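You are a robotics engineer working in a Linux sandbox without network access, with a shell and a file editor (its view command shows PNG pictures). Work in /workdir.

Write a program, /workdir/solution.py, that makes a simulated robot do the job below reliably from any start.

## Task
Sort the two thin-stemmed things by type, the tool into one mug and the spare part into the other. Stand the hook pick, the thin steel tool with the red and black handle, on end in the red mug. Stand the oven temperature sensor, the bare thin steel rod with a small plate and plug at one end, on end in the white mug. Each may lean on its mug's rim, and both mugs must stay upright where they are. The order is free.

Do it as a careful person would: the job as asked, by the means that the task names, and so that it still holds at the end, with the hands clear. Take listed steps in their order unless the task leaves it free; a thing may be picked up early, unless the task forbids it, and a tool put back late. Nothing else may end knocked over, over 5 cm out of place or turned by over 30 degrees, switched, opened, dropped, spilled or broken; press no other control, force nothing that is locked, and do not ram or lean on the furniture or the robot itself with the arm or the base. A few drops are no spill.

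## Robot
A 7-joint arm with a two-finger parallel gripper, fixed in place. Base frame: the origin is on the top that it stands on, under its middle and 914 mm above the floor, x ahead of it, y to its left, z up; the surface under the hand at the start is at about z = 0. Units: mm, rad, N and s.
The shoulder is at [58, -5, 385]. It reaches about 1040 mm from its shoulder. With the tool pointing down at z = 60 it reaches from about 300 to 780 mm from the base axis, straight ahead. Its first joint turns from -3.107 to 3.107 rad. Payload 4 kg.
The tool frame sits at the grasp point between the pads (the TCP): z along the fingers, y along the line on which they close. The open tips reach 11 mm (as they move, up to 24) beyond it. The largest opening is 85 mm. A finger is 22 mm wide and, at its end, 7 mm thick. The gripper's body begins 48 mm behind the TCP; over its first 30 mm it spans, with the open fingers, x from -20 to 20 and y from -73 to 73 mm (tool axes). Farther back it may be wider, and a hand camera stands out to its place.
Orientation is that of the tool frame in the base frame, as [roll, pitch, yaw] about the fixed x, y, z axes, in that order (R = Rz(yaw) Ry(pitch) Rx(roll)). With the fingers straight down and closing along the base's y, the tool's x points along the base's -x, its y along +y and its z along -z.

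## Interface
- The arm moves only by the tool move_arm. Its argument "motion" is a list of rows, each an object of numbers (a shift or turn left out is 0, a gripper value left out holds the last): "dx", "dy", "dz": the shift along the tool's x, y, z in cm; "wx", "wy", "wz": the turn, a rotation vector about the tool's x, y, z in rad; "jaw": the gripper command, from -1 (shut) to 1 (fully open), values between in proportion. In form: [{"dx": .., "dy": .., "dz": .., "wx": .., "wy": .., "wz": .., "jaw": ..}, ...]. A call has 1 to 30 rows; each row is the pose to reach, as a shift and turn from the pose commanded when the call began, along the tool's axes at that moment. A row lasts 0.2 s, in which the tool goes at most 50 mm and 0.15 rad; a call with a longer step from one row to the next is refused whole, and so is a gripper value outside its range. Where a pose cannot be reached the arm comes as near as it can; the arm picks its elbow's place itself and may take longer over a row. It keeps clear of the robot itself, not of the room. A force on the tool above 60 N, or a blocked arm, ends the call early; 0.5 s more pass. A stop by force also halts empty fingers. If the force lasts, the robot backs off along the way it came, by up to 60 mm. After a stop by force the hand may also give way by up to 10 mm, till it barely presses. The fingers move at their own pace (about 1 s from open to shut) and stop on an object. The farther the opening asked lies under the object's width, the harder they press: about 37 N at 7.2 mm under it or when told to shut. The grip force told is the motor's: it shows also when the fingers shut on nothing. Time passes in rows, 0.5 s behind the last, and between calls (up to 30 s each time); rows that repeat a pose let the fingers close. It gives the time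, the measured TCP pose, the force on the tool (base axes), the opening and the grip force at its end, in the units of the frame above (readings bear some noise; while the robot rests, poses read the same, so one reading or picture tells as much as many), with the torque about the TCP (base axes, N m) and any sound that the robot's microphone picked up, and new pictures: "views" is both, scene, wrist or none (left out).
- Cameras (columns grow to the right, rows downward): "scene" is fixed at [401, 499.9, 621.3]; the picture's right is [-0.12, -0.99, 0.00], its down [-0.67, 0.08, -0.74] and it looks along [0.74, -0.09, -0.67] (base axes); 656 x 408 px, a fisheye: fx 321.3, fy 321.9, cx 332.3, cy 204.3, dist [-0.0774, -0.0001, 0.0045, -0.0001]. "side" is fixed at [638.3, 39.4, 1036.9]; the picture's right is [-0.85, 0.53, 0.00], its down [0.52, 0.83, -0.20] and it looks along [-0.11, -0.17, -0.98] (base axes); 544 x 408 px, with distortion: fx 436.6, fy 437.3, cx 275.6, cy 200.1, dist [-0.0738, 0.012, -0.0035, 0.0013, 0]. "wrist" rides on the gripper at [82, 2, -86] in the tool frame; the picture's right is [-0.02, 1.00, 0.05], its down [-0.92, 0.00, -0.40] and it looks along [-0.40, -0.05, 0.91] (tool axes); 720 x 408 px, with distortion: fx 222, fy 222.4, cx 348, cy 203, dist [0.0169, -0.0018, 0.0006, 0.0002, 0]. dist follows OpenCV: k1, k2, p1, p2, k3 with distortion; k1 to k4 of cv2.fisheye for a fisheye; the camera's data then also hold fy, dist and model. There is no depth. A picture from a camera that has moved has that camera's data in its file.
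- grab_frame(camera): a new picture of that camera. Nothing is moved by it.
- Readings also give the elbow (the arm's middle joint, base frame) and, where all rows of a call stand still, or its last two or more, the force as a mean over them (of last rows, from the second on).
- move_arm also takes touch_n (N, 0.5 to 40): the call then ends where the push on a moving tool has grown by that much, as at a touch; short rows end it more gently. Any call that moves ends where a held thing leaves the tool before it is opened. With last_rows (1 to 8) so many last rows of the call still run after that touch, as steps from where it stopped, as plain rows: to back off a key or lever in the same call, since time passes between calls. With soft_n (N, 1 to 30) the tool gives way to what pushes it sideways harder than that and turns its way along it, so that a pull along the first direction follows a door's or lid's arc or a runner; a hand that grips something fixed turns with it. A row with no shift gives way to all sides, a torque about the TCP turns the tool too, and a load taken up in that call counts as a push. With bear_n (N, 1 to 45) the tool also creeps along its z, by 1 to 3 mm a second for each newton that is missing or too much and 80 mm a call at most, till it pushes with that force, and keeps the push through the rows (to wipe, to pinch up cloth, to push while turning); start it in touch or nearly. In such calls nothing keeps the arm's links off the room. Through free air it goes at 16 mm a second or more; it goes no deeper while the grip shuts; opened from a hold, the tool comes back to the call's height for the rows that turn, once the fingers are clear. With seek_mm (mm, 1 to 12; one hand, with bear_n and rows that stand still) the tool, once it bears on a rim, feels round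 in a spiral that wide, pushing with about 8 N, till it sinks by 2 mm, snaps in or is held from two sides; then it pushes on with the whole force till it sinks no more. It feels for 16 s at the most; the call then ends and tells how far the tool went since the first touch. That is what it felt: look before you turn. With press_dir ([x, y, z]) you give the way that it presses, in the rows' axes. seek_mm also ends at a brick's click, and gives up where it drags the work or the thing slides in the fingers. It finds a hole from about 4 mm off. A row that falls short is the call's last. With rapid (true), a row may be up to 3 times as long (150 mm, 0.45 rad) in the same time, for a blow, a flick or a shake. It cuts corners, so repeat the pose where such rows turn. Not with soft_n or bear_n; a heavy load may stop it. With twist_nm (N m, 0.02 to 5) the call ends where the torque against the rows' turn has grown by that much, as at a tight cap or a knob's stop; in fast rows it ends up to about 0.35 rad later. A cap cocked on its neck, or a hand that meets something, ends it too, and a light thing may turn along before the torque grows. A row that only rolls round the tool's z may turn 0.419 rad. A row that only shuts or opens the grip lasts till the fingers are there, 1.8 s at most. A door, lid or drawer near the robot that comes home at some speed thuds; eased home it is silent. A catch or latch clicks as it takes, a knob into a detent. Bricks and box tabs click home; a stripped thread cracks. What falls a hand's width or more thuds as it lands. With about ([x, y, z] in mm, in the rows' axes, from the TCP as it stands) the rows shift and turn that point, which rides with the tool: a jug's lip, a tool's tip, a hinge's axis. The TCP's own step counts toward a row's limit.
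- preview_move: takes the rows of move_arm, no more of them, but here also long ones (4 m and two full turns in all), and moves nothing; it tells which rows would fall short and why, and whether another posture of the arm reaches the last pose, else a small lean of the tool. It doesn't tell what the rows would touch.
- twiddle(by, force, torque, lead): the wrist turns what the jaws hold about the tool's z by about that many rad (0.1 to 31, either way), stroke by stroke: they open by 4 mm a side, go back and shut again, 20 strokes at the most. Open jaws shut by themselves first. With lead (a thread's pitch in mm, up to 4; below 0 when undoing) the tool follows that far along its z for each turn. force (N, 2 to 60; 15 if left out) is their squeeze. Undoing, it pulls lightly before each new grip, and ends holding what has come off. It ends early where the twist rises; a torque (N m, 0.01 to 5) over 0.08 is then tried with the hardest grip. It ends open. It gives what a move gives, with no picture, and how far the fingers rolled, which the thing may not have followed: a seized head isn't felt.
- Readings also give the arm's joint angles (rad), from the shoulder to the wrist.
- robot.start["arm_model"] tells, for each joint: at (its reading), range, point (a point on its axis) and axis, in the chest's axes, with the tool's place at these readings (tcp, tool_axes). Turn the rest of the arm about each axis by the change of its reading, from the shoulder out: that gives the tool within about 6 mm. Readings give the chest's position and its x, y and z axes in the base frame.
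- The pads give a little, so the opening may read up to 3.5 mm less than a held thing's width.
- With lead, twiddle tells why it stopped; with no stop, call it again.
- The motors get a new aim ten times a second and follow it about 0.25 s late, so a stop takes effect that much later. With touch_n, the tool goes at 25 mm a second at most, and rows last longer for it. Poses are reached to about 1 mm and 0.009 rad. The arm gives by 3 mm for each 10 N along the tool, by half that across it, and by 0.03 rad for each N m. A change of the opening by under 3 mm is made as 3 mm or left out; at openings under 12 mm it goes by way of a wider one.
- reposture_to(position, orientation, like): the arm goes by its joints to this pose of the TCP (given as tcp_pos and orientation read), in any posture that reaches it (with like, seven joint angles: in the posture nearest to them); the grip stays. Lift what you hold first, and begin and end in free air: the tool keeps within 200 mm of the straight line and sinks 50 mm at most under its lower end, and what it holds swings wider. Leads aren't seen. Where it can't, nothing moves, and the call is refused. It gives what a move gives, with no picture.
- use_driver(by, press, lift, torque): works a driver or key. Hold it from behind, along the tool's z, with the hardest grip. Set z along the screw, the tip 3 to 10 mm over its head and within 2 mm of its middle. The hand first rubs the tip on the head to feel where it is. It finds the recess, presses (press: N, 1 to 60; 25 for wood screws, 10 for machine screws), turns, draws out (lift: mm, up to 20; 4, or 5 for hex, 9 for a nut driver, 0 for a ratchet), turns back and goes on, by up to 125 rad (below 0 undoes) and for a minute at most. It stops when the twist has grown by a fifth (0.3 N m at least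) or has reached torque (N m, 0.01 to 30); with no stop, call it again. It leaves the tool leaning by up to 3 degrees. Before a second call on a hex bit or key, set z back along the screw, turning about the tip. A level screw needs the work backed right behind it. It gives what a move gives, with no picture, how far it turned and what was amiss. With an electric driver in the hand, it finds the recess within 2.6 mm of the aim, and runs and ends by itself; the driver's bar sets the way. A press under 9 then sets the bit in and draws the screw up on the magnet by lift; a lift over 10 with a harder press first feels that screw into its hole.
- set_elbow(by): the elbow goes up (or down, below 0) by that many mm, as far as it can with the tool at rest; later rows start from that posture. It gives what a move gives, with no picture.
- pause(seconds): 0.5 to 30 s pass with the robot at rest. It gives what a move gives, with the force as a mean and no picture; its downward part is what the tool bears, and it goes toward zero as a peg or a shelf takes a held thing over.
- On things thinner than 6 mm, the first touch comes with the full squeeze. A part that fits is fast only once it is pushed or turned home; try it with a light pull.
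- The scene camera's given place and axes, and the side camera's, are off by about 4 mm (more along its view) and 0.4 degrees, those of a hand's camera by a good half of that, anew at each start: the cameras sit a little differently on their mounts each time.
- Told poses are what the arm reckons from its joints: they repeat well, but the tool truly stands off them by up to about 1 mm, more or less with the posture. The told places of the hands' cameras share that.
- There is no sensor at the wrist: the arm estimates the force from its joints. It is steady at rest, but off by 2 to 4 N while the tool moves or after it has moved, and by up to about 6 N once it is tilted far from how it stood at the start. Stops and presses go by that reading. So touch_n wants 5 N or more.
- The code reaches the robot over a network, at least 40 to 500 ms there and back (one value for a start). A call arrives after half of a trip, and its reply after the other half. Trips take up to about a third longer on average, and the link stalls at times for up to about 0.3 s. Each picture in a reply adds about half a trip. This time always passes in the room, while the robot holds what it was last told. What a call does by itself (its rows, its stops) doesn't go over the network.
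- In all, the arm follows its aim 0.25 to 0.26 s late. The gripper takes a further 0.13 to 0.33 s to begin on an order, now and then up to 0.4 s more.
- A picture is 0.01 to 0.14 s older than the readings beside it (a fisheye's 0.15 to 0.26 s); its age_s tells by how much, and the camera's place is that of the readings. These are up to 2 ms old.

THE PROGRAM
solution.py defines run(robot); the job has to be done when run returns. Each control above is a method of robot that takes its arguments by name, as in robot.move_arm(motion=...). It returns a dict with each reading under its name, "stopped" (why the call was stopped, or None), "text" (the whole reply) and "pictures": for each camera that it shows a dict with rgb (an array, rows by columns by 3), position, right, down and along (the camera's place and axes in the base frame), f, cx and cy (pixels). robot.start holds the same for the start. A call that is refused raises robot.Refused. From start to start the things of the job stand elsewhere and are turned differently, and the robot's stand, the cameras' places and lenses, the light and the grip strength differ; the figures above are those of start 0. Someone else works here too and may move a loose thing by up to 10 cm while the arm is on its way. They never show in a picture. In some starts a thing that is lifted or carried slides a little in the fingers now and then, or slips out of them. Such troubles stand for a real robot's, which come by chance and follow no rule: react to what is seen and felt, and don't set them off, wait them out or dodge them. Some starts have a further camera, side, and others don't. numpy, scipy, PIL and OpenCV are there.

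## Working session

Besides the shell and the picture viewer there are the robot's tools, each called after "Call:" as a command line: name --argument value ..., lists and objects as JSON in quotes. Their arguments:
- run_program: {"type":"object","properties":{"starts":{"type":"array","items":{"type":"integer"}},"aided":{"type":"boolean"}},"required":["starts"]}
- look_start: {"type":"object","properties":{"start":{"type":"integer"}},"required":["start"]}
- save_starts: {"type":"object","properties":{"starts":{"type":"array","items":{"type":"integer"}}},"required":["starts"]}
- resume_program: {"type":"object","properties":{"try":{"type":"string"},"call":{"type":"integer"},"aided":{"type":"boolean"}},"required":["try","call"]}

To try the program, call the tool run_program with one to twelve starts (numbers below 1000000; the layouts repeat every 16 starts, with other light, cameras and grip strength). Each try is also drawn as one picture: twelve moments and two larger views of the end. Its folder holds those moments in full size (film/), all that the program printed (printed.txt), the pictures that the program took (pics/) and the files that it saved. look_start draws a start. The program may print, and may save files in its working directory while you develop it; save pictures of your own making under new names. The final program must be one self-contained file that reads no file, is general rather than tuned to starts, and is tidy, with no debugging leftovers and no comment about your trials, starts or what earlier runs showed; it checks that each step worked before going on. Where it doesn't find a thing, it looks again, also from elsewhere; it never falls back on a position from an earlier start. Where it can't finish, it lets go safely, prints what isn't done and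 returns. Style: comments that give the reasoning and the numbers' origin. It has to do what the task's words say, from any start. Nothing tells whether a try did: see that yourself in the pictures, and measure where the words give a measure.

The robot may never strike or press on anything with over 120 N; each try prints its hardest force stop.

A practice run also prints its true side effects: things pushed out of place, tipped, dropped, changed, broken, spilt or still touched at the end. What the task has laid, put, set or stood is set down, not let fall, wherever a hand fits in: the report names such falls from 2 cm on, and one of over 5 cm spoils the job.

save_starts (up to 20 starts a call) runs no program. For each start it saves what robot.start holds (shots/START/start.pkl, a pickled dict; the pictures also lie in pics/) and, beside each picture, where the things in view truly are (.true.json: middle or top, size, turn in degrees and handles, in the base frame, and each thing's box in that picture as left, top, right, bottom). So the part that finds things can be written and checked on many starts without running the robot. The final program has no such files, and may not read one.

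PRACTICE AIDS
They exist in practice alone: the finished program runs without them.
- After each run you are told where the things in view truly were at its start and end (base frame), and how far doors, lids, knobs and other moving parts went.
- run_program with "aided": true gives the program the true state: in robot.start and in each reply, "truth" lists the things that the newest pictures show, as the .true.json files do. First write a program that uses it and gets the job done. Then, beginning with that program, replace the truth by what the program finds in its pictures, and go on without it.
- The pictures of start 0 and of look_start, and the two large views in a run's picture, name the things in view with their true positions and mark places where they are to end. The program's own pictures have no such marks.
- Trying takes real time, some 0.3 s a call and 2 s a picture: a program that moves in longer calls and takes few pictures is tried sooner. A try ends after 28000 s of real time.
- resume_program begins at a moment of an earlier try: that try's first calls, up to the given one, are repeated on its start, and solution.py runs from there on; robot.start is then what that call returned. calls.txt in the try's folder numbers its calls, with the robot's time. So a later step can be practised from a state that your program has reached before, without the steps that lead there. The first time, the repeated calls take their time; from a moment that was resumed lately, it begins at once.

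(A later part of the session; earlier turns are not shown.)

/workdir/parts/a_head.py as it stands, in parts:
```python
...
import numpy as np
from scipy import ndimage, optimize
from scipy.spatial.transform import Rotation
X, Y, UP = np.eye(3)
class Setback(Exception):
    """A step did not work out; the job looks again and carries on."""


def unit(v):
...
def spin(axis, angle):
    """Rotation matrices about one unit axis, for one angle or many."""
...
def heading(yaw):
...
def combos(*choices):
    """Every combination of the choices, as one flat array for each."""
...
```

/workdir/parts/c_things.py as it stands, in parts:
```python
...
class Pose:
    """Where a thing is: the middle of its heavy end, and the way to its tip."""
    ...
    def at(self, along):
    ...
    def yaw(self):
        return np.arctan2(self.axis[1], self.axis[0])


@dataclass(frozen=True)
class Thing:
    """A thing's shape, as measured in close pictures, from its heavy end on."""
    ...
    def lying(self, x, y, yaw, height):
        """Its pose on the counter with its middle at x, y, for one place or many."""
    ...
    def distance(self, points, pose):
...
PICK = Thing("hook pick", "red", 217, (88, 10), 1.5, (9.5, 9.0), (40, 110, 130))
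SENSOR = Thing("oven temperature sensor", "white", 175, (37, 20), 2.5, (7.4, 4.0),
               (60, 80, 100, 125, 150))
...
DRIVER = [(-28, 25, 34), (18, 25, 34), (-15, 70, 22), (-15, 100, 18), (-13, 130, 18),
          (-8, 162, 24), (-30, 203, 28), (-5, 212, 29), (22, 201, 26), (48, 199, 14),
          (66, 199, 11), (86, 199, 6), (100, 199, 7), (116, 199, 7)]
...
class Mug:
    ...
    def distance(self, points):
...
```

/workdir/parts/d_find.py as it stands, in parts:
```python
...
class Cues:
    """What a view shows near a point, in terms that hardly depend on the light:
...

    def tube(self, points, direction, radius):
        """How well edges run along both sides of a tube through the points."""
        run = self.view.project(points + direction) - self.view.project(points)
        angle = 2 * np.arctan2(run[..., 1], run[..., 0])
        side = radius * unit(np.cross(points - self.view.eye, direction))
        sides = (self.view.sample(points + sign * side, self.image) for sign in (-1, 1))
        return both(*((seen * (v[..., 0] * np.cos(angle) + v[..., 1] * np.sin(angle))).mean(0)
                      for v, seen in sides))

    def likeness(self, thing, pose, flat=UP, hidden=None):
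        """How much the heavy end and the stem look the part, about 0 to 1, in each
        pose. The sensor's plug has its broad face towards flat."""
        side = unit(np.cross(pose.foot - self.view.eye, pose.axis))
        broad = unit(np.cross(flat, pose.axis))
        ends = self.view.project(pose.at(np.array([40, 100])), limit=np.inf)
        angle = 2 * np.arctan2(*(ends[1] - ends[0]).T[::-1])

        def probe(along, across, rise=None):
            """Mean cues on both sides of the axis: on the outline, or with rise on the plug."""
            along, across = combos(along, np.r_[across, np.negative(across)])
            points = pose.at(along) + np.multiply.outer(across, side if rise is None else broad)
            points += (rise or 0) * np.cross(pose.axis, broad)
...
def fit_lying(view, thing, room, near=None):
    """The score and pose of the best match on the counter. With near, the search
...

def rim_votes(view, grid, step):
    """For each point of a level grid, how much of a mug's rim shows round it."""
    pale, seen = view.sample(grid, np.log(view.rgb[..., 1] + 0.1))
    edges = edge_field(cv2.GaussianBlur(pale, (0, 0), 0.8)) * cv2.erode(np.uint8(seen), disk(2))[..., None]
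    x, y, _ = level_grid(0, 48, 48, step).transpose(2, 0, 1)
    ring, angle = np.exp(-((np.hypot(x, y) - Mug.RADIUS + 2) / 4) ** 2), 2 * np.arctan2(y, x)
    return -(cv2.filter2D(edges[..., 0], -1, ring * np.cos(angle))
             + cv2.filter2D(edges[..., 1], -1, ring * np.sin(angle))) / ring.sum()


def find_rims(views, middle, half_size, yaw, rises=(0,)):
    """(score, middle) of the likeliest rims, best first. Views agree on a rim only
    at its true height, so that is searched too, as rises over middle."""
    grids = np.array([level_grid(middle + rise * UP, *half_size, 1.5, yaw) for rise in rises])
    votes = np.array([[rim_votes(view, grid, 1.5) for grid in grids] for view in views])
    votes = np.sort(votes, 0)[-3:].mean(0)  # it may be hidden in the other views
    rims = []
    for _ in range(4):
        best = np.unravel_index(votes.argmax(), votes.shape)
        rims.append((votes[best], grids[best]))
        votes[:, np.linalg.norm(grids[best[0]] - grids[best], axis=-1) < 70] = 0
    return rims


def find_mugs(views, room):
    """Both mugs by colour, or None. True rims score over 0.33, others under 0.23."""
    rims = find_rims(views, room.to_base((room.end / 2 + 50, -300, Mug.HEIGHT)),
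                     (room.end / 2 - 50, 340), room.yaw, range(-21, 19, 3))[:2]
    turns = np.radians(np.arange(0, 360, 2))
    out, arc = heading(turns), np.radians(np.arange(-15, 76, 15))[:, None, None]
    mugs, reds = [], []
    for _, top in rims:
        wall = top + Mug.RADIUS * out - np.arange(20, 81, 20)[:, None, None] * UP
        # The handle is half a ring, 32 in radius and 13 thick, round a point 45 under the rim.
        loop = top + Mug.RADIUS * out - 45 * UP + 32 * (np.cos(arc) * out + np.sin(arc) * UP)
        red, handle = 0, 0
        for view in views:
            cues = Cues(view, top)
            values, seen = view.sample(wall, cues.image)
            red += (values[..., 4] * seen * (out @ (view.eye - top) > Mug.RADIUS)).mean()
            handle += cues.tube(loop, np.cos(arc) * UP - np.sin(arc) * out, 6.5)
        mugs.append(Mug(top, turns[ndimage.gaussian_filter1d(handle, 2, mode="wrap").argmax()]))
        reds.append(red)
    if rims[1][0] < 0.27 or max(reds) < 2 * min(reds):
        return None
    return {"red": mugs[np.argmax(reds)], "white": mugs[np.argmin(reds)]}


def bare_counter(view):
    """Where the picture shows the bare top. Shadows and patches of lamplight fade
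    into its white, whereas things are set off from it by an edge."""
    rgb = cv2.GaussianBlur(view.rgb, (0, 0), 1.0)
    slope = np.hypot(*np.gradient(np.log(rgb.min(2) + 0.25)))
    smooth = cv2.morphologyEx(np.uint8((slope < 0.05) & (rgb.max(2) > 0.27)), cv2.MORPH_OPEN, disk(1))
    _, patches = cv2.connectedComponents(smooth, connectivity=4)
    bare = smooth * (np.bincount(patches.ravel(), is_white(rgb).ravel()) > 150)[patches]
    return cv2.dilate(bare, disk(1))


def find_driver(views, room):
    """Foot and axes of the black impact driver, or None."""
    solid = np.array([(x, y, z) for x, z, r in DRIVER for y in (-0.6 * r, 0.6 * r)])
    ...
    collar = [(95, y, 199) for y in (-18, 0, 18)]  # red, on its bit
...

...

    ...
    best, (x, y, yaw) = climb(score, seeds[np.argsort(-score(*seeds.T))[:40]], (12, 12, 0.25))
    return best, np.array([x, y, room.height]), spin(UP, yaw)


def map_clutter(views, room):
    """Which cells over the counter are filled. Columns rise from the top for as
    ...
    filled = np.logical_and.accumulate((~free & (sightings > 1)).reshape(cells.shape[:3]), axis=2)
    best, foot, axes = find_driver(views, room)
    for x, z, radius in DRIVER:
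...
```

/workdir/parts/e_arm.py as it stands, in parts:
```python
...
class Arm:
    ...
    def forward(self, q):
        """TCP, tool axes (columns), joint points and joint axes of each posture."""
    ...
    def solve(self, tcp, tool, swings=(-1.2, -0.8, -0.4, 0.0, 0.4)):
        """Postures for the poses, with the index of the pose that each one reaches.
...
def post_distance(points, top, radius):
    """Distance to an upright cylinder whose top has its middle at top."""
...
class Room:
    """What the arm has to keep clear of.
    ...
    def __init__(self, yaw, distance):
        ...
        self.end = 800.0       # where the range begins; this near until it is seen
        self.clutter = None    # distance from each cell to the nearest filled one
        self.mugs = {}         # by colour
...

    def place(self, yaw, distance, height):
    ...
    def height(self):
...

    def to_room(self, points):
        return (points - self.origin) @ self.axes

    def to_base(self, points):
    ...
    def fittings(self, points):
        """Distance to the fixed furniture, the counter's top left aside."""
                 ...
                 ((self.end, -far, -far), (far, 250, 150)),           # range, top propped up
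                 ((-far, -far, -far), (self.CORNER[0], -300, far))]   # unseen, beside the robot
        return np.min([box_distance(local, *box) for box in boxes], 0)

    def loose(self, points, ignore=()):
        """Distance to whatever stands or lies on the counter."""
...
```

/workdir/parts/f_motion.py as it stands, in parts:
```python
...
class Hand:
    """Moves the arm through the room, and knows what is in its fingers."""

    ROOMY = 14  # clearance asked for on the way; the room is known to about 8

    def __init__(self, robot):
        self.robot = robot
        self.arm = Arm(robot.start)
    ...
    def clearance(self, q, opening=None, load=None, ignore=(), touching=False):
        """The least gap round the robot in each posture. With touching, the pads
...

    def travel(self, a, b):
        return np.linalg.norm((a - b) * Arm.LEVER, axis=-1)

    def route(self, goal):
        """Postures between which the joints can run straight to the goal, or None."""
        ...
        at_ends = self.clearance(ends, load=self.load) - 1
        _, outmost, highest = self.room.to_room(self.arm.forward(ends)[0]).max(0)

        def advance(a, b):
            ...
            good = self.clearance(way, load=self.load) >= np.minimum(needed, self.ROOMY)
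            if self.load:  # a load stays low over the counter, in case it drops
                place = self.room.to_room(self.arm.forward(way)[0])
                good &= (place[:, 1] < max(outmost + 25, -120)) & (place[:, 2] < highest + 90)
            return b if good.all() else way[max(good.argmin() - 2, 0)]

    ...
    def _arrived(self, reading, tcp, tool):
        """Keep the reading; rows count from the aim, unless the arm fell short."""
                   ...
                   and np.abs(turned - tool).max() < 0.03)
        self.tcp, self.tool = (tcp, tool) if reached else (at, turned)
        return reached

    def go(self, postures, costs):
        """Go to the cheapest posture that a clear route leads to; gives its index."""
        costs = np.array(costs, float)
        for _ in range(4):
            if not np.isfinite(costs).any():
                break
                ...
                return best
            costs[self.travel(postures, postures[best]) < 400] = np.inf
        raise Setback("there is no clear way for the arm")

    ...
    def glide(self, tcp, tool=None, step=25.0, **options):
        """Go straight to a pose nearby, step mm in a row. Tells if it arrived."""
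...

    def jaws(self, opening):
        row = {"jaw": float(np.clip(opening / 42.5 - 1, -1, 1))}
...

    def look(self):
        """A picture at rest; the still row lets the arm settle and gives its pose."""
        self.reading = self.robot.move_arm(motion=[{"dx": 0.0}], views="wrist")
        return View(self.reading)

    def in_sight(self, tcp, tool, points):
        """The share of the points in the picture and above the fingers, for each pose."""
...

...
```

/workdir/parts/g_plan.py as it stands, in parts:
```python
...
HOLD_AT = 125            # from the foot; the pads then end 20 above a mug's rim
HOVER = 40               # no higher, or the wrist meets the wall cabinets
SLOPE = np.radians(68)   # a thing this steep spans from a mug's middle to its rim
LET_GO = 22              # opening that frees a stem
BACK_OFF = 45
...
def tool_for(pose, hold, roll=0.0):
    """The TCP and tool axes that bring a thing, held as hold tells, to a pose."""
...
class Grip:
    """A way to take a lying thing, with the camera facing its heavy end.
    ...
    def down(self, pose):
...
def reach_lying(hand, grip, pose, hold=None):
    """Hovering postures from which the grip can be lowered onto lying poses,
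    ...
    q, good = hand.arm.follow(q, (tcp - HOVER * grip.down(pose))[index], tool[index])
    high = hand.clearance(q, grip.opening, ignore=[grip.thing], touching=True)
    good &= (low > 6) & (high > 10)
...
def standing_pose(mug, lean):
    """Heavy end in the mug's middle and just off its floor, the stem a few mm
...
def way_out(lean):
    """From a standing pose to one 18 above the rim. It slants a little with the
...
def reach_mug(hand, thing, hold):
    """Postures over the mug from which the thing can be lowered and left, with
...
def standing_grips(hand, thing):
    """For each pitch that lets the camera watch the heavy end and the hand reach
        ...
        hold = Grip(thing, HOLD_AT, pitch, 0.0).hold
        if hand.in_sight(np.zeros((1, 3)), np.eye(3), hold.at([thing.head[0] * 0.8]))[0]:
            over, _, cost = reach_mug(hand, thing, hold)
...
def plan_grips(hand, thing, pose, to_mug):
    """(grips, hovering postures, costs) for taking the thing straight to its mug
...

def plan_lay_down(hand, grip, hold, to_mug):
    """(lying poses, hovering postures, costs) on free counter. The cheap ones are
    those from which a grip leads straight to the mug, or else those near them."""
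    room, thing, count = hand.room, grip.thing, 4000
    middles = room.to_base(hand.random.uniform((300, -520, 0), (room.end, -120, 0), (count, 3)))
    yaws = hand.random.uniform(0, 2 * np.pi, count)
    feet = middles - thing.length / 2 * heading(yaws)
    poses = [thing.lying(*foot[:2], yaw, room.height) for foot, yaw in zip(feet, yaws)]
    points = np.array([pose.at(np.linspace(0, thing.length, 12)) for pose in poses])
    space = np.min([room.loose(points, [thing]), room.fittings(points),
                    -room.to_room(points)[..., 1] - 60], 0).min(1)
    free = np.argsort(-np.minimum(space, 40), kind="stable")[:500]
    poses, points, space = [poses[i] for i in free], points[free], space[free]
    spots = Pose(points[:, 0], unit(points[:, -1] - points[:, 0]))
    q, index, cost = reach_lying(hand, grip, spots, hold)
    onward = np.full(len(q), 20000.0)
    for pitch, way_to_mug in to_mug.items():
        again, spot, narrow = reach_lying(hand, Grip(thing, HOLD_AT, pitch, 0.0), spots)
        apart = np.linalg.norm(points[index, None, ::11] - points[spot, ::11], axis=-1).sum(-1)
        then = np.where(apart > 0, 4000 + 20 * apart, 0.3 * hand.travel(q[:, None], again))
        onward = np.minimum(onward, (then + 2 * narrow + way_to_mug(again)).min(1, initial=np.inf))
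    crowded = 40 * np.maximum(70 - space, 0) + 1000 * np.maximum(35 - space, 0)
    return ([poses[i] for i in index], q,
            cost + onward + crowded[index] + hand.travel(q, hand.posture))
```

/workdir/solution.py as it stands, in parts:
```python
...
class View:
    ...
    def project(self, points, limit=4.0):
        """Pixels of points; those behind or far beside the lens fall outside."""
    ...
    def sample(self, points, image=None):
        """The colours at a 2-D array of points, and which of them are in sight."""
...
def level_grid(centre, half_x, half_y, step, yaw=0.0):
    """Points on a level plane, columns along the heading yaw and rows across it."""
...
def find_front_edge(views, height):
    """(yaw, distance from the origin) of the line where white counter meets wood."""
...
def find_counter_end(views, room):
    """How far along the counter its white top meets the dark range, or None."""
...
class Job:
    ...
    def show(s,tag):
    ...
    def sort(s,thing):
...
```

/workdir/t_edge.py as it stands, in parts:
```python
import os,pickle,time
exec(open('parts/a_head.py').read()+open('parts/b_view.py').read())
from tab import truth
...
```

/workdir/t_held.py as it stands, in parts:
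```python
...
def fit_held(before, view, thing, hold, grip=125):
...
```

```bash
cd /workdir && cp -r parts parts_bak1 && python - <<'E'
import re
def sub(path, old, new):
    s=open(path).read(); assert s.count(old)==1,(path,old,s.count(old)); open(path,'w').write(s.replace(old,new))
def between(path, a, b, new):
    s=open(path).read(); i=s.index(a); j=s.index(b,i) if b else len(s); open(path,'w').write(s[:i]+new+s[j:])

p='parts/a_head.py'
sub(p,'from scipy import ndimage, optimize','from scipy import ndimage')
sub(p,'''    """A step did not work out; the job looks again and carries on."""
''','''    """A step did not work out; the job surveys the counter again and carries on."""


class Astray(Setback):
    """Only the thing in work is not where it should be, so only it is looked for."""
''')

p='parts/c_things.py'
sub(p,'''        return np.arctan2(self.axis[1], self.axis[0])
''','''        return np.arctan2(self.axis[1], self.axis[0])

    def apart(self, other):
        return np.linalg.norm(self.at([20, 125]) - other.at([20, 125]), axis=1).max()
''')

p='parts/d_find.py'
between(p,'    def tube(self','    def likeness','''    def tube(self, points, direction, radius):
        """How well edges run along the sides of a tube through each point."""
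        run = self.view.project(points + direction) - self.view.project(points)
        angle = 2 * np.arctan2(run[..., 1], run[..., 0])
        side = radius * unit(np.cross(points - self.view.eye, direction))
        sides = (self.view.sample(points + sign * side, self.image) for sign in (-1, 1))
        return sum(seen * (v[..., 0] * np.cos(angle) + v[..., 1] * np.sin(angle))
                   for v, seen in sides)

''')
sub(p,'''    def likeness(self, thing, pose, flat=UP, hidden=None):
        """How much the heavy end and the stem look the part, about 0 to 1, in each
        pose. The sensor's plug has its broad face towards flat."""''','''    def likeness(self, thing, pose, hidden=None):
        """How much the heavy end and the stem look the part in each pose, about 0 to 1."""''')
sub(p,'np.cross(flat, pose.axis)','np.cross(UP, pose.axis)')
sub(p,'''def rim_votes(''','''def fit_held(before, view, thing, hold):
    """How the thing is held now, given how it was held in the view before: the
    pose in which its heavy end shows the same edges, and their correlation."""
    along, across = combos(np.arange(-2, thing.head[0] + 6), np.linspace(-1.2, 1.2, 41))
    on_head = np.outer(thing.head[1] * across, Y)[:, None] + 3 * np.cross(hold.axis, Y)
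    pads = (15 * UP - hold.foot) @ hold.axis
    old, new = (Cues(v, v.tcp + v.tool @ hold.at(thing.head[0])) for v in (before, view))

    def pose(slide, swing, shift):
        axis = spin(Y, swing) @ hold.axis
        pivot = hold.at(pads) + np.multiply.outer(shift, np.cross(hold.axis, Y))
        return Pose(pivot + (axis.T * (slide - pads)).T, axis)

    def edges(cues, *values):
        points = cues.view.tcp + (pose(*values).at(along) + on_head) @ cues.view.tool.T
        found, seen = cues.view.sample(points, cues.image)
        found = found[..., :2] * seen[..., None]
        return found / np.sqrt((found ** 2).sum((0, 2), keepdims=True) + 1e-6)

    was = edges(old, *np.zeros((3, 1)))

    def score(slide, swing, shift):
        change = np.abs(slide) + 100 * np.abs(swing) + 2 * np.abs(shift)
        return (was * edges(new, slide, swing, shift)).sum((0, 2)) - 0.001 * change

    # Slide and swing look much alike, so they are searched together on ever finer grids.
    values = np.zeros(3)
    for step, counts in ((2.5, (8, 10, 0)), (1.0, (3, 3, 3)), (0.5, (3, 3, 3))):
        offsets = np.c_[tuple(combos(*(range(-n, n + 1) for n in counts)))]
        tries = values + step * offsets * (1, 0.02, 1.5)
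        scores = score(*tries.T)
        values = tries[scores.argmax()]
    return scores.max(), pose(*values)


def stem_votes(view, thing, top):
    """For each degree round a mug's rim, how much a stem seems to lean out there."""
    lean, back, aside = combos(np.radians(range(360)), range(0, 26, 3), range(-12, 13, 3))
    foot = (top + (Mug.FLOOR + 3 - Mug.HEIGHT) * UP
            + aside[:, None] * heading(lean + np.pi / 2) - back[:, None] * heading(lean))
    poses = Pose(foot, unit(top + (Mug.RADIUS - 7) * heading(lean) - foot))

    def before_mug(points):
        """There the mug's own edges could pass for a stem."""
        part = (top[2] - points[..., 2:]) / (view.eye[2] - points[..., 2:])
        off_middle = np.linalg.norm(points + part * (view.eye - points) - top, axis=-1)
        return (points[..., 2] < top[2]) | (off_middle < Mug.RADIUS + 4)

    _, stem = Cues(view, top + 30 * UP).likeness(thing, poses, before_mug)
    return ndimage.maximum_filter1d(stem.reshape(360, -1).max(1), 17, mode="wrap")


def rim_votes(''')
between(p,'def find_mugs','def bare_counter','''def find_mugs(views, room):
    """Both mugs by colour, or None."""
    rims = find_rims(views, room.to_base((room.end / 2 + 50, -300, Mug.HEIGHT)),
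                     (room.end / 2 - 50, 340), room.yaw, range(-21, 19, 3))
    turns = np.radians(np.arange(0, 360, 2))
    out, arc = heading(turns), np.radians(np.arange(-30, 76, 15))[:, None, None]
    mugs, reds = [], []
    for top in rims[:2]:
        wall = top + Mug.RADIUS * out - np.arange(20, 81, 20)[:, None, None] * UP
        # The handle is half a ring, 32 in radius and 13 thick, round a point 45 under the rim.
        loop = top + Mug.RADIUS * out - 45 * UP + 32 * (np.cos(arc) * out + np.sin(arc) * UP)
        red, handle = 0, 0
        for view in views:
            cues = Cues(view, top)
            values, seen = view.sample(wall, cues.image)
            red += (values[..., 4] * seen * (out @ (view.eye - top) > Mug.RADIUS)).mean()
            rays = loop + np.multiply.outer(range(10, 91, 10), unit(view.eye - loop))
            shows = (post_distance(rays, top, Mug.RADIUS + 3) > 0).all(0)
            handle += (shows * cues.tube(loop, np.cos(arc) * UP - np.sin(arc) * out, 6.5)).sum(0)
        mugs.append(Mug(top, turns[ndimage.gaussian_filter1d(handle, 2, mode="wrap").argmax()]))
        reds.append(red)
    if len(mugs) < 2 or max(reds) < 2 * min(reds):
        return None
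    return {"red": mugs[np.argmax(reds)], "white": mugs[np.argmin(reds)]}


''')
between(p,'def find_rims','def find_mugs','''def find_rims(views, middle, half_size, yaw=0.0, rises=(0,)):
    """The middles of the mugs' rims, the clearest first. Views agree on a rim only
    at its true height, so that is searched too, as rises over middle."""
    grids = np.array([level_grid(middle + rise * UP, *half_size, 1.5, yaw) for rise in rises])
    votes = np.array([[rim_votes(view, grid, 1.5) for grid in grids] for view in views])
    votes = np.sort(votes, 0)[-3:].mean(0)  # it may be hidden in the other views
    rims = []
    while votes.max() > 0.3:  # half of what a rim in full view scores
        best = np.unravel_index(votes.argmax(), votes.shape)
        rims.append(grids[best])
        votes[:, np.linalg.norm(grids[best[0]] - grids[best], axis=-1) < 70] = 0
    return rims


''')
sub(p,'''    """Foot and axes of the black impact driver, or None."""''','''    """The balls (middle, radius) of the black impact driver, if it stands there."""''')
sub(p,'''    return best, np.array([x, y, room.height]), spin(UP, yaw)
''','''    return [((x, y, room.height + up) + ahead * heading(yaw), radius)
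            for ahead, up, radius in DRIVER if best > 0.1]
''')
between(p,'    best, foot, axes = find_driver',None,'''    for mug in room.mugs.values():  # their shape is known better than this map could tell
        filled &= post_distance(cells, mug.top + 200 * UP, mug.RADIUS + 14) > 0
    for middle, radius in find_driver(views, room):
        filled |= np.linalg.norm(cells - middle, axis=-1) < radius + 3
    return filled


''')

p='parts/e_arm.py'
sub(p,'''        self.clutter = None    # distance''','''        self.filled = None     # the cells in which something stands or lies
        self.clutter = None    # distance''')
sub(p,'''    def to_room(self''','''    def raise_by(self, rise):
        """Correct the counter's height, and with it that of all that is on it."""
        self.origin = self.origin + rise * UP
        for mug in self.mugs.values():
            mug.top = np.r_[mug.top[:2], self.height + mug.HEIGHT]
        for pose in self.things.values():
            pose.foot = pose.foot + rise * UP

    def fill(self, filled):
        self.filled, self.clutter = filled, self.CELL * ndimage.distance_transform_edt(~filled)

    def unmap(self, thing, pose):
        """Take a lying thing out of the clutter map, where it is a low ridge."""
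        cells = self.cells()
        under = cells * (1, 1, 0) + (self.height + 7) * UP
        self.fill(self.filled & ((thing.distance(under, pose) > 10) | (cells[..., 2] > self.height + 50)))

    def to_room(self''')
sub(p,'''                 ((-far, -far, -far), (self.CORNER[0]''','''                 ((-far, -far, -far), (self.end - 560, -490, 260)),   # gadgets at the wall
                 ((-far, -far, -far), (self.CORNER[0]''')

p='parts/f_motion.py'
sub(p,'''    ROOMY = 14  # clearance asked for on the way; the room is known to about 8
''','''    ROOMY = 14  # clearance asked for on the way; the room is known to about 8
    DOUBT = 13  # how far from the expected depth a touch may come
    EMPTY = 1.5  # an opening under this is half of the thinnest stem's
''')
sub(p,'''    def route(self, goal):''','''    def route(self, goal, leeway):''')
sub(p,'''        _, outmost, highest = self.room.to_room(self.arm.forward(ends)[0]).max(0)
''','''        allowed = np.maximum(self.exposure(ends).max(0) + 25, 0) + leeway
''')
between(p,'            if self.load:  # a load stays','            return b if good','''            good &= (self.exposure(way) < allowed).all(1)
''')
sub(p,'''    def travel(self, a, b):''','''    def exposure(self, q):
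        """How far, each way, the load is beyond where it could fall without harm:
        low over the middle of the counter, and not over the wrong mug."""
        if not self.load:
            return np.zeros((len(q), 0))
        (thing, hold), room = self.load, self.room
        tcp, tool, _, _ = self.arm.forward(q)
        middle = room.to_room(tcp + tool @ hold.at(70))
        wrong, = (room.to_room(mug.top) for colour, mug in room.mugs.items() if colour != thing.mug)
        return np.c_[(330, -470) - middle[:, :2], middle - (room.end - 120, -130, 220),
                     80 - np.linalg.norm((middle - wrong)[:, :2], axis=1)]

    def travel(self, a, b):''')
sub(p,'''        self.tcp, self.tool = (tcp, tool) if reached else (at, turned)
''','''        self.tcp, self.tool = (tcp, tool) if reached else (at, turned)
        if self.load and reading["width"] < self.EMPTY:
            (thing, hold), self.load = self.load, None
            lost = Pose(at + turned @ hold.foot, turned @ hold.axis)
            x, y, _ = lost.at(thing.length / 2)
            self.room.things[thing] = thing.lying(x, y, lost.yaw, self.room.height)
            raise Astray(f"the {thing.name} slipped out of the fingers")
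''')
sub(p,'''        for _ in range(4):
            if not np.isfinite(costs).any():
                break
            best = costs.argmin()
            path = self.route(postures[best])
''','''        for leeway in (0, 30, 70, 150) if len(costs) else ():
            best = costs.argmin()
            path = self.route(postures[best], leeway)
''')
sub(p,'''            costs[self.travel(postures, postures[best]) < 400] = np.inf
''','''            costs[self.travel(postures, postures[best]) < 400] += 3000
''')
sub(p,'''    def jaws(self, opening):''','''    def lower(self, tcp, tool, down):
        """Go down until something is felt; tells how far beyond tcp that was."""
        self.glide(tcp - self.DOUBT * down, tool, step=5, touch_n=9)
        for _ in range(2):  # the force's error may feign a touch, so an early one is tried again
            if (self.tcp - tcp) @ down < -3:
                self.glide(tcp + (self.DOUBT + 1) * down, tool, step=1, touch_n=6)
        return (self.tcp - tcp) @ down

    def jaws(self, opening):''')
sub(p,'''        self.reading = self.robot.move_arm(motion=[{"dx": 0.0}], views="wrist")
''','''        self._arrived(self.robot.move_arm(motion=[{"dx": 0.0}], views="wrist"), self.tcp, self.tool)
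''')
between(p,'    def in_sight',None,'''    def in_picture(self, local):
        """Which points (tool frame) show in the picture above the fingers."""
        pixels = self.lens.project(self.lens.tcp + local @ self.lens.tool.T)
        tips = self.lens.project(self.lens.tcp + self.lens.tool @ (11, 0, 11))
        return ((pixels > 12) & (pixels < (self.lens.size[0] - 12, tips[1]))).all(-1)

    def in_sight(self, tcp, tool, points):
        """The share of the points that each pose shows with nothing in front of them."""
        local = (points - tcp[:, None]) @ tool
        shown = self.in_picture(local)
        if self.load:  # it covers a strip down the picture's middle
            shown &= np.abs(unit(local - self.eye)[..., 1]) > 0.14
        if self.room.mugs:
            eye = (tcp + tool @ self.eye)[:, None]
            rays = points + np.multiply.outer(np.linspace(0.15, 0.85, 11), eye - points)
            shown &= (self.room.loose(rays, self.room.things) > 0).all(0)
        return shown.mean(-1)

    def look_from(self, eye, points, leeway=40, then=None):
        """Look at the points from near eye, in a posture that is close at hand
        and, where one is given, close to the posture that comes then."""
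        count, askance = (1500, 0.35) if self.load else (500, 0.15)
        stray = self.random.normal(0, leeway, (count, 3))
        along = unit(unit(points.mean(0) - eye - stray) + self.random.normal(0, askance, (count, 3)))
        right = unit(np.cross(heading(self.random.uniform(0, 2 * np.pi, count)), along))
        tool = np.stack([right, np.cross(along, right), along], 2) @ self.eye_axes
        tcp = eye + stray - tool @ self.eye
        cost = (3000 * (1 - self.in_sight(tcp, tool, points))
                + 150 * np.linalg.norm(stray, axis=1) / leeway)
        q, index = self.arm.solve(tcp, tool)
        good = self.clearance(q, load=self.load) > self.ROOMY + 6
        if not good.any() and leeway < 100:
            return self.look_from(eye, points, 2 * leeway, then)
        q = q[good]
        cost = (cost[index[good]] + self.travel(q, self.posture)
                + 10 * np.maximum(self.exposure(q), 0).sum(1))
        self.go(q, cost if then is None else cost + self.travel(q, then))
        return self.look()


''')

p='parts/g_plan.py'
sub(p,'''LET_GO = 22 ''','''AGAPE = 40               # opening on the way, which lets the camera see between the fingers
LET_GO = 22 ''')
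sub(p,'high = hand.clearance(q, grip.opening,','high = hand.clearance(q, AGAPE,')
sub(p,'if hand.in_sight(np.zeros((1, 3)), np.eye(3), hold.at([thing.head[0] * 0.8]))[0]:','if hand.in_picture(hold.at(thing.head[0] * 0.8)):')
between(p,'def plan_lay_down',None,'''def plan_lay_down(hand, grip, hold, to_mug):
    """(lying poses, hovering postures, costs) on free counter. The cheap ones are
    those from which a grip leads straight to the mug, or else those near them."""
    room, thing, count = hand.room, grip.thing, 4000
    middles = room.to_base(hand.random.uniform((300, -520, 0), (room.end, -120, 0), (count, 3)))
    spots = thing.lying(*middles.T[:2], hand.random.uniform(0, 2 * np.pi, count), room.height)
    points = spots.at(np.linspace(0, thing.length, 12)).transpose(1, 0, 2)
    space = np.min([room.loose(points), room.fittings(points),
                    -room.to_room(points)[..., 1] - 60], 0).min(1)
    free = np.argsort(-np.minimum(space, 40), kind="stable")[:500]
    free = free[space[free] > thing.head[1] + 5]
    spots, ends, space = Pose(spots.foot[free], spots.axis[free]), points[free, ::11], space[free]
    q, index, cost = reach_lying(hand, grip, spots, hold)
    onward = np.full(len(q), 20000.0)
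    for pitch, way_to_mug in to_mug.items():
        again, spot, narrow = reach_lying(hand, Grip(thing, HOLD_AT, pitch, 0.0), spots)
        # The thing will lie a few mm off, so the next grip needs room and reach to spare.
        spare = np.minimum(again - hand.arm.low, hand.arm.high - again).min(1)
        risk = 3 * narrow + 10000 * np.maximum(0.3 - spare, 0)
        apart = np.linalg.norm(ends[index, None] - ends[spot], axis=-1).sum(-1)
        then = np.where(apart > 0, 4000 + 20 * apart, 0.3 * hand.travel(q[:, None], again))
        onward = np.minimum(onward, (then + risk + way_to_mug(again)).min(1, initial=np.inf))
    crowded = 40 * np.maximum(70 - space, 0) + 1000 * np.maximum(35 - space, 0)
    return ([Pose(spots.foot[i], spots.axis[i]) for i in index], q,
            cost + onward + crowded[index] + hand.travel(q, hand.posture))


''')
open('parts/h_job.py','w').write('''# ------------------------------------------------------------------- the job

# The survey's eyes in the room's axes, and the stretch of counter that each one
# looks at. Places along the counter that are below 0 count back from its end.
SURVEY = [((400, -140, 470), (200, 650)), ((450, 140, 470), (300, 950)),
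          ((-170, 120, 460), (400, -1)), ((-200, -200, 430), (450, -1))]


class Job:
    """Every attempt starts from what is seen and felt, so one can follow any setback."""

    def __init__(self, robot):
        self.hand = Hand(robot)
        self.home = self.hand.posture
        self.room = None
        self.views = []   # of the last survey, for as long as that is trusted
        self.taken = None  # the Grip, the View and the hold as the fingers shut
        self.to_do = [SENSOR, PICK]

    def find_room(self):
        """Find the counter's front edge, drawing the hand back if it does not show."""
        hand, views = self.hand, [self.hand.lens]
        while not (edge := find_front_edge(views, 0)):
            if len(views) > 2:
                raise Setback("the counter's edge was not found")
            hand.glide(hand.tcp - 80 * unit(hand.tcp * (1, 1, 0)) + 15 * UP)
            views.append(hand.look())
        self.room = hand.room = Room(*edge)

    def survey(self):
        """Measure the counter, the mugs and what else is in the way."""
        room, views = self.room, []
        for eye, stretch in SURVEY:
            along, first, last = (u + room.end * (u < 0) for u in (eye[0], *stretch))
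            top = np.c_[tuple(combos(np.linspace(first, last, 5), np.linspace(-560, 0, 5), 0))]
            views.append(self.hand.look_from(room.to_base((along, *eye[1:])), room.to_base(top)))
            room.end = find_counter_end(views, room) or room.end
        mugs = find_mugs(views, room)
        if not mugs:
            raise Setback("the two mugs were not found")
        # Until the fingers have felt the top, the rims tell its height. They seem
        # 4 lower than they are, since their rounded edges are what shows.
        rims = np.mean([mug.top[2] for mug in mugs.values()]) + 4
        room.mugs = mugs
        room.raise_by(0 if self.taken else rims - Mug.HEIGHT - room.height)
        if edge := find_front_edge(views, room.height):
            room.place(*edge, room.height)
        room.end = find_counter_end(views, room) or room.end
        room.fill(map_clutter(views, room))
        self.views = views

    def leads(self, thing):
        """Poses worth a close look: the last known one, then those in the survey."""
        if thing in self.room.things:
            yield self.room.things[thing]
            self.survey()
        fits = [fit_lying(view, thing, self.room) for view in self.views]
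        while fits:
            _, lead = max(fits, key=lambda fit: sum(s for s, pose in fits if pose.apart(fit[1]) < 30))
            fits = [fit for fit in fits if fit[1].apart(lead) >= 30]
            yield lead

    def locate(self, thing):
        """Tells if the thing lies on the counter, and notes where. Two views have
        to agree, since a likeness on something taller shifts with the eye."""
        room = self.room
        for lead in self.leads(thing):
            last = lead
            for _ in range(3):
                around = last.at(np.linspace(0, thing.length, 5))[:, None] + 40 * heading(np.arange(4) * np.pi / 2)
                view = self.hand.look_from(last.at(80) + room.axes @ (-40, 70, 250), np.vstack(around), 30)
                score, pose = fit_lying(view, thing, room, last)
                middle = pose.at(np.linspace(20, 125, 8))
                if score < 0.35 or any(post_distance(middle, mug.top, 30).min() < 0 for mug in room.mugs.values()):
                    break
                if pose.apart(last) < 20:
                    room.unmap(thing, lead)
                    room.unmap(thing, pose)
                    room.things[thing] = pose
                    return True
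                last = pose
        return False

    def take(self, thing):
        """Pick the thing up. Tells if the grip will do for standing it in its mug."""
        hand, room, pose = self.hand, self.room, self.room.things[thing]
        to_mug = standing_grips(hand, thing)
        if not to_mug:
            raise Setback(f"there is no room for the hand at the {thing.mug} mug")
        plan = plan_grips(hand, thing, pose, to_mug)
        direct = len(plan[0]) > 0
        grips, postures, costs = plan if direct else plan_grips(hand, thing, pose, None)
        hand.jaws(AGAPE)
        grip = grips[hand.go(postures, costs)]

        # Someone may have moved it meanwhile, and from here it is also seen best.
        score, seen = fit_lying(hand.look(), thing, room, pose)
        if score < 0.2 or seen.apart(pose) > 15:
            raise Astray(f"the {thing.name} is not where it was")
        room.things[thing] = seen
        (tcp, tool), down = tool_for(seen, grip.hold, grip.roll), grip.down(seen)
        hand.jaws(grip.opening)
        depth = hand.lower(tcp, tool, down)
        if abs(depth) < hand.DOUBT:
            if grip.roll:  # the lower finger rises as it closes, so it is set down again
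                hand.jaws(grip.width + 5)
                hand.glide(hand.tcp + 9 * down, step=1, touch_n=6)
            hand.jaws(0)
        if not hand.EMPTY < hand.reading["width"] < grip.width + 4:
            hand.jaws(grip.opening)
            hand.glide(tcp - HOVER * down)
            raise Astray(f"the fingers missed the {thing.name}")

        view = hand.look()
        room.raise_by((view.tcp - tcp)[2])
        pose = room.things.pop(thing)
        hold = Pose((pose.foot - view.tcp) @ view.tool * (1, 0, 1), unit(pose.axis @ view.tool * (1, 0, 1)))
        hand.load, self.taken = (thing, hold), (grip, view, hold)
        # An end may lie under the range's raised top, and is drawn out first.
        under = room.to_room(pose.at([0, thing.length]))[:, 0].max() + 15 - room.end
        if under > 0:
            hand.glide(hand.tcp + room.axes @ (-under, 0, 4), step=5, touch_n=9)
        hand.glide(hand.tcp - HOVER * down, step=10)
        return direct

    def lay_down(self):
        """Lay the load where it can be taken better."""
        hand, (thing, hold), grip = self.hand, self.hand.load, self.taken[0]
        poses, postures, costs = plan_lay_down(hand, grip, hold, standing_grips(hand, thing))
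        pose = poses[hand.go(postures, costs)]
        (tcp, tool), down = tool_for(pose, hold, grip.roll), grip.down(pose)
        if hand.lower(tcp, tool, down) > -18:  # a heavy end that droops lands early
            hand.load, self.room.things[thing] = None, pose
            hand.jaws(grip.opening)
        hand.glide(tcp - HOVER * down)
        if hand.load:
            raise Setback(f"something lies where the {thing.name} was to be laid")

    def see_mug(self, colour, offset, then=None):
        """Look at a mug from that offset to its rim, and note where it stands."""
        mug = self.room.mugs[colour]
        other, = (m for m in self.room.mugs.values() if m is not mug)
        for _ in range(3):
            rim = mug.top + 50 * heading(np.arange(12) * np.pi / 6)
            view = self.hand.look_from(mug.top + offset, rim, then=then)
            tops = [top for top in find_rims([view], mug.top, (111, 111))
                    if np.linalg.norm(top - other.top) > 60]
            if tops and np.linalg.norm(tops[0] - mug.top) < 15:
                mug.top = tops[0]
                return view
            if tops:  # it seems moved, which the next look has to bear out
                mug.top, mug.handle = tops[0], None
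        raise Setback(f"the {colour} mug is not where it was")

    def see_hold(self, view):
        """Note how the load sits in the fingers now."""
        grip, before, hold = self.taken
        score, hold = fit_held(before, view, grip.thing, hold)
        if score < 0.3:  # the same edges score 0.4 or more, unrelated ones under 0.3
            raise Setback(f"the {grip.thing.name} has turned in the fingers")
        self.hand.load = grip.thing, hold
        return hold

    def stand(self):
        """Set the load down on its mug's floor and leave it there."""
        hand, (thing, hold) = self.hand, self.hand.load
        postures, _, costs = reach_mug(hand, thing, hold)
        then = postures[np.argmin(costs + hand.travel(postures, hand.posture))] if len(costs) else None
        hold = self.see_hold(self.see_mug(thing.mug, self.room.axes @ (0, 20, 180), then))
        for _ in range(4):
            postures, ways, costs = reach_mug(hand, thing, hold)
            lean, roll = ways[hand.go(postures, costs + hand.travel(postures, hand.posture))]
            pose = standing_pose(self.room.mugs[thing.mug], lean)
            tcp, tool = tool_for(pose, hold, roll)
            hold = self.see_hold(hand.look())
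            slid = tcp + tool @ hold.at(35) - pose.at(35)
            if np.linalg.norm(slid) < 6:  # within the plan's clearance
                break
        else:
            raise Setback(f"the {thing.name} keeps sliding in the fingers")
        over = tcp - slid + way_out(lean)
        hand.glide(over, tool)
        if hand.lower(tcp - slid, tool, -UP) < -18:
            hand.glide(over, tool, step=10)
            raise Setback(f"the {thing.name} did not get down to the mug's floor")
        hand.load, self.room.things[thing] = None, pose
        hand.jaws(LET_GO)
        hand.glide(hand.tcp - BACK_OFF * tool[:, 2], step=8)

    def stands(self, thing):
        """Tells if two views show the thing's stem leaning out of its mug at one place."""
        votes = []
        for side in np.radians([55, 125, -10, 190]):  # from the front first, where there is room
            view = self.see_mug(thing.mug, 110 * heading(self.room.yaw + side) + 280 * UP)
            mug = self.room.mugs[thing.mug]
            votes.append(stem_votes(view, thing, mug.top))
            if len(votes) > 1:
                agreed = ndimage.gaussian_filter1d(np.sort(votes, 0)[-2], 1.5, mode="wrap")
                if agreed.max() > 0.42:  # an empty mug scores up to 0.38, a clear stem over 0.6
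                    self.room.things[thing] = standing_pose(mug, np.radians(agreed.argmax()))
                    return True
        return False

    def attempt(self, thing):
        """Take the thing one step on. Tells if it then stands in its mug."""
        if self.hand.load:
            self.lay_down()
        if not self.views:
            self.survey()
        if not self.locate(thing):
            if self.stands(thing):
                return True
            raise Setback(f"the {thing.name} was not found")
        if self.take(thing):
            self.stand()
            return self.stands(thing)
        self.lay_down()
        return False

    def work(self):
        self.find_room()
        patience = 40  # a setback costs more of it than a slip or a new grip
        while self.to_do and patience > 0:
            thing, patience = self.to_do[0], patience - 1
            try:
                if self.attempt(thing):
                    self.to_do.remove(thing)
                    if not self.to_do:  # the first has to have outlasted the work on the second
                        self.to_do = [t for t in (SENSOR, PICK) if t is not thing and not self.stands(t)]
            except Setback as setback:
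                print(f"Looking again: {setback}.")
                if not isinstance(setback, Astray):
                    self.views, patience = [], patience - 3
                    self.to_do.reverse()

    def leave(self):
        """Set down what is still held, and take the hand away."""
        hand = self.hand
        if hand.load:
            hand.load, above = None, hand.tcp
            hand.glide(np.r_[above[:2], self.room.height], step=5, touch_n=7)
            hand.jaws(AGAPE)
            hand.glide(above)
        if self.room:
            hand.go(self.home[None], [0])


def run(robot):
    job = Job(robot)
    for step in (job.work, job.leave):
        try:
            step()
        except Setback as setback:
            print(f"Stopped: {setback}.")
    for thing in job.to_do:
        print(f"Not done: the {thing.name} is not seen standing in the {thing.mug} mug.")
''')
open('parts/x_debug.py','w').write('''

import pickle,time,sys
LOG=[];DBG=open('debug.txt','w');T0=time.time();TR={}
np.set_printoptions(precision=1,suppress=True,linewidth=200)
def dbg(*a): print(*a,file=DBG,flush=True)
def _tag():
    f=sys._getframe(2);n=[]
    while f:
        if f.f_code.co_name in('survey','locate','take','lay_down','see_mug','stand','stands','find_room'): n.append(f.f_code.co_name)
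        f=f.f_back
    return '.'.join(n[::-1])
def _wrap(owner,name,after):
    f=owner[name] if isinstance(owner,dict) else getattr(owner,name)
    def g(*a,**k):
        t=time.process_time();r=f(*a,**k);after(r,time.process_time()-t,*a);return r
    if isinstance(owner,dict): owner[name]=g
    else: setattr(owner,name,g)
def _true(name): return [(t['centre'],t['yaw'],t['tilt']) for t in H.reading.get('truth',[]) if t['name']==name]
def _look(v,t,hand):
    r=dict(hand.reading);r['pictures']={'wrist':{k:x for k,x in r['pictures']['wrist'].items() if k!='rgb'}};room=hand.room
    state=room and dict(yaw=room.yaw,origin=room.origin,end=room.end,filled=None if room.filled is None else (np.packbits(room.filled),room.filled.shape),mugs={c:(m.top.copy(),m.handle) for c,m in room.mugs.items()},things={t.name:(p.foot,p.axis) for t,p in room.things.items()})
    LOG.append((_tag(),J.to_do and J.to_do[0].name,r,hand.load and (hand.load[1].foot,hand.load[1].axis),state))
    dbg(f'[{len(LOG)-1}]',_tag(),r['time_s'],f'real {time.time()-T0:.0f}','eye',room.to_room(v.eye).round() if room else '','w',r['width'])
    for t in r.get('truth',[]):
        if 'size' not in t: continue
        old=TR.setdefault(t['name'],[]);d=[np.linalg.norm(np.subtract(o,t['centre'])) for o in old]
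        if min(d,default=99)>30 and len(old)<(2 if t['name'] in('mug','range knob','knob bezel') else 1): old.append(t['centre'])
        elif min(d)>3:
            if t['name'] not in(PICK.name,SENSOR.name): dbg('  MOVED',t['name'],old[np.argmin(d)],t['centre'])
            old[np.argmin(d)]=t['centre']
def _init(r,t,job,robot):
    global J,H;J,H=job,job.hand
def _pose(th,p): return f'{p.at(th.length/2).round()} {(np.degrees(p.yaw)+180*(th is SENSOR)+180)%360-180:.0f}'
def _held(r,t,b,v,th,h):
    p=r[1];dbg(f'  held {r[0]:.2f} d',p.foot-h.foot,(v.tcp+v.tool@p.at(th.length/2)).round(),_true(th.name))
def _go(r,t,hand,q,c):
    if t>4: dbg(f'  go took {t:.0f}s')
    f=sys._getframe(2);l=f.f_locals
    if f.f_code.co_name=='take': g=l['grips'][r];dbg(f'  GRIP {g.thing.name} {g.along} p{np.degrees(g.pitch):.0f} r{np.degrees(g.roll):.0f} b{g.bite:.1f}',l['direct'],len(c),round(c[r]))
    if f.f_code.co_name=='stand': dbg('  STAND',np.degrees(l['ways'][r]-(hand.room.yaw,0)).round(),len(c),round(c[r]))
    if f.f_code.co_name=='lay_down': dbg('  LAY',hand.room.to_room(l['poses'][r].at([0,175]))[:,:2].round().tolist(),len(c),round(c[r]))
def _arr(r,t,hand,reading,*a):
    s=reading['stopped']
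    if s and 'as much as was ask' not in s: dbg('  STOP',s[:150],reading['ft_force'])
    for l in reading['text'].split('\\n'):
        if 'sound' in l or 'heard' in l: dbg('  SOUND',l[:100])
G=globals()
_wrap(Job,'__init__',_init);_wrap(Hand,'look',_look);_wrap(Hand,'go',_go);_wrap(Hand,'_arrived',_arr)
_wrap(Hand,'route',lambda r,t,*a:r is None and dbg('  no route',a[2]))
_wrap(Hand,'lower',lambda r,t,h,*a:dbg(f'  depth {r:.1f}',h.reading['ft_force']))
_wrap(G,'fit_lying',lambda r,t,v,th,room,near=None:dbg(f'  fit {th.name[:4]} {r[0]:.2f}',_pose(th,r[1]),_true(th.name) if near else ''))
_wrap(G,'fit_held',_held)
_wrap(G,'find_rims',lambda r,t,*a:dbg('  rims',np.round(r).tolist(),[(np.array(c[:2])-19*heading(np.radians(y))[:2]).round().tolist() for c,y,_ in _true('mug')]))
_wrap(G,'stem_votes',lambda r,t,v,th,top:dbg(f'  stem {r.max():.2f} {r.argmax()+8}',_true(th.name)))
_wrap(Room,'raise_by',lambda r,t,room,d:dbg(f'  height {room.height:.1f} end {room.end:.0f}',[t['foot_top_z'][0] for t in H.reading.get('truth',[]) if t['name']=='mug']))
_print=print
def print(*a,**k):
    _print(*a,**k)
    if not k: dbg('!!',*a,H.room and H.room.to_room(H.tcp).round())
_run=run
def run(robot):
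    try: _run(robot)
    finally: pickle.dump(LOG,open('log.pkl','wb'))
''')
E
cat > build.sh <<'E'
cd /workdir; cat parts/{a_head,b_view,c_things,d_find,e_arm,f_motion,g_plan,h_job}.py > solution.py
[ "$1" = debug ] && cat parts/x_debug.py >> solution.py
python -m py_compile solution.py && wc -l solution.py
E
bash build.sh debug
```

```text
1484 solution.py
```

Call:
run_program --starts '[0,7]' --aided true

```text
start 0: the program ran to its end; ended at 270 s after 130 calls; force stops 0; side effects: none; picture: runs/008_start0/film.png
truly, at the start (base frame, mm): hook pick middle [660.0, -227.0, 10.0], turned -84.0 degrees; mug middle [489.0, 14.0, 47.0], turned -177.0 degrees; oven temperature sensor middle [861.0, -187.0, 6.0], turned -93.0 degrees; mug middle [466.0, -107.0, 47.0], turned -72.0 degrees; driver chuck middle [573.0, 32.0, 198.0], turned to -0.0 degrees (shut 0.0, open 360.0); direction switch middle [654.0, 56.0, 174.0], slid to -4.0 (shut -4.0, open 4.0); driver trigger middle [635.0, 48.0, 155.0], slid to -0.0 (shut 0.0, open 7.0); impact driver middle [654.0, 52.0, 140.0], turned -166.0 degrees; battery pack middle [659.0, 54.0, 20.0], turned -166.0 degrees
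truly, at the end (base frame, mm): hook pick middle [469.0, 12.0, 107.0], turned -170.0 degrees; mug middle [489.0, 14.0, 47.0], turned -177.0 degrees; oven temperature sensor middle [433.0, -98.0, 90.0], turned 14.0 degrees; mug middle [466.0, -107.0, 47.0], turned -72.0 degrees; driver chuck middle [573.0, 32.0, 198.0], turned to -0.0 degrees (shut 0.0, open 360.0); direction switch middle [654.0, 56.0, 174.0], slid to -4.0 (shut -4.0, open 4.0); driver trigger middle [635.0, 48.0, 155.0], slid to -0.0 (shut 0.0, open 7.0); impact driver middle [654.0, 52.0, 140.0], turned -166.0 degrees; battery pack middle [659.0, 54.0, 20.0], turned -166.0 degrees
truly, parts that move: driver chuck turns from 0 (shut) to 360 (open) degrees: -0 at the start, -0 to -0 on the way, -0 at the end; direction switch slides from -4 (shut) to 4 (open) mm: -4 at the start, -4 to -4 on the way, -4 at the end; driver trigger slides from 0 (shut) to 7 (open) mm: -0 at the start, -0 to -0 on the way, -0 at the end; microwave start key slides from 0 (shut) to 2 (open) mm: -0 at the start, -0 to -0 on the way, -0 at the end; microwave nine key slides from 0 (shut) to 2 (open) mm: -0 at the start, -0 to -0 on the way, -0 at the end; microwave six key slides from 0 (shut) to 2 (open) mm: -0 at the start, -0 to -0 on the way, -0 at the end; microwave zero key slides from 0 (shut) to 2 (open) mm: -0 at the start, -0 to -0 on the way, -0 at the end; microwave eight key slides from 0 (shut) to 2 (open) mm: -0 at the start, -0 to -0 on the way, -0 at the end
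Looking again: the oven temperature sensor is not where it was.
Looking again: the hook pick slipped out of the fingers.

start 7: the program ran to its end; ended at 394 s after 140 calls; force stops 0; side effects: none; picture: runs/008_start7/film.png
truly, at the start (base frame, mm): hook pick middle [215.0, -540.0, 3.0], turned -134.0 degrees; mug middle [271.0, -251.0, 40.0], turned 127.0 degrees; oven temperature sensor middle [358.0, -678.0, -1.0], turned 112.0 degrees; mug middle [117.0, -366.0, 40.0], turned 108.0 degrees; driver chuck middle [325.0, -309.0, 191.0], turned to -0.0 degrees (shut 0.0, open 360.0); impact driver middle [405.0, -334.0, 133.0], turned 163.0 degrees; battery pack middle [410.0, -335.0, 13.0], turned 163.0 degrees; battery pack release button middle [463.0, -352.0, 20.0], turned to -0.0 degrees (shut 0.0, open 14.0); range knob middle [410.0, -459.0, 7.0], turned 165.0 degrees; knob bezel middle [453.0, -438.0, -3.0], turned -180.0 degrees; range knob middle [429.0, -550.0, 7.0], turned 105.0 degrees; knob bezel middle [535.0, -461.0, -3.0], turned -140.0 degrees
truly, at the end (base frame, mm): hook pick middle [260.0, -235.0, 101.0], turned 130.0 degrees; mug middle [271.0, -251.0, 40.0], turned 127.0 degrees; oven temperature sensor middle [116.0, -358.0, 88.0], turned -111.0 degrees; mug middle [117.0, -366.0, 40.0], turned 108.0 degrees; driver chuck middle [325.0, -309.0, 191.0], turned to -0.0 degrees (shut 0.0, open 360.0); impact driver middle [405.0, -334.0, 133.0], turned 163.0 degrees; battery pack middle [410.0, -335.0, 13.0], turned 163.0 degrees; battery pack release button middle [463.0, -352.0, 20.0], turned to -0.0 degrees (shut 0.0, open 14.0); range knob middle [410.0, -459.0, 7.0], turned 165.0 degrees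; knob bezel middle [453.0, -438.0, -3.0], turned -180.0 degrees; range knob middle [429.0, -550.0, 7.0], turned 105.0 degrees; knob bezel middle [535.0, -461.0, -3.0], turned -140.0 degrees
truly, parts that move: driver chuck turns from 0 (shut) to 360 (open) degrees: -0 at the start, -0 to -0 on the way, -0 at the end; battery pack release button turns from 0 (shut) to 14 (open) degrees: -0 at the start, -0 to -0 on the way, -0 at the end; direction switch slides from -4 (shut) to 4 (open) mm: -4 at the start, -4 to -4 on the way, -4 at the end; pliers handle turns from 0 (shut) to 32 (open) degrees: -0 at the start, -0 to -0 on the way, -0 at the end; mixer whisk turns from 0 (shut) to 360 (open) degrees: -0 at the start, -0 to -0 on the way, -0 at the end; corkscrew button slides from 0 (shut) to 2 (open) mm: -0 at the start, -0 to -0 on the way, -0 at the end; frother whisk turns from 0 (shut) to 360 (open) degrees: 0 at the start, 0 to 0 on the way, 0 at the end; frother button slides from 0 (shut) to 2 (open) mm: -0 at the start, -0 to -0 on the way, -0 at the end
Looking again: the oven temperature sensor is not where it was.
```

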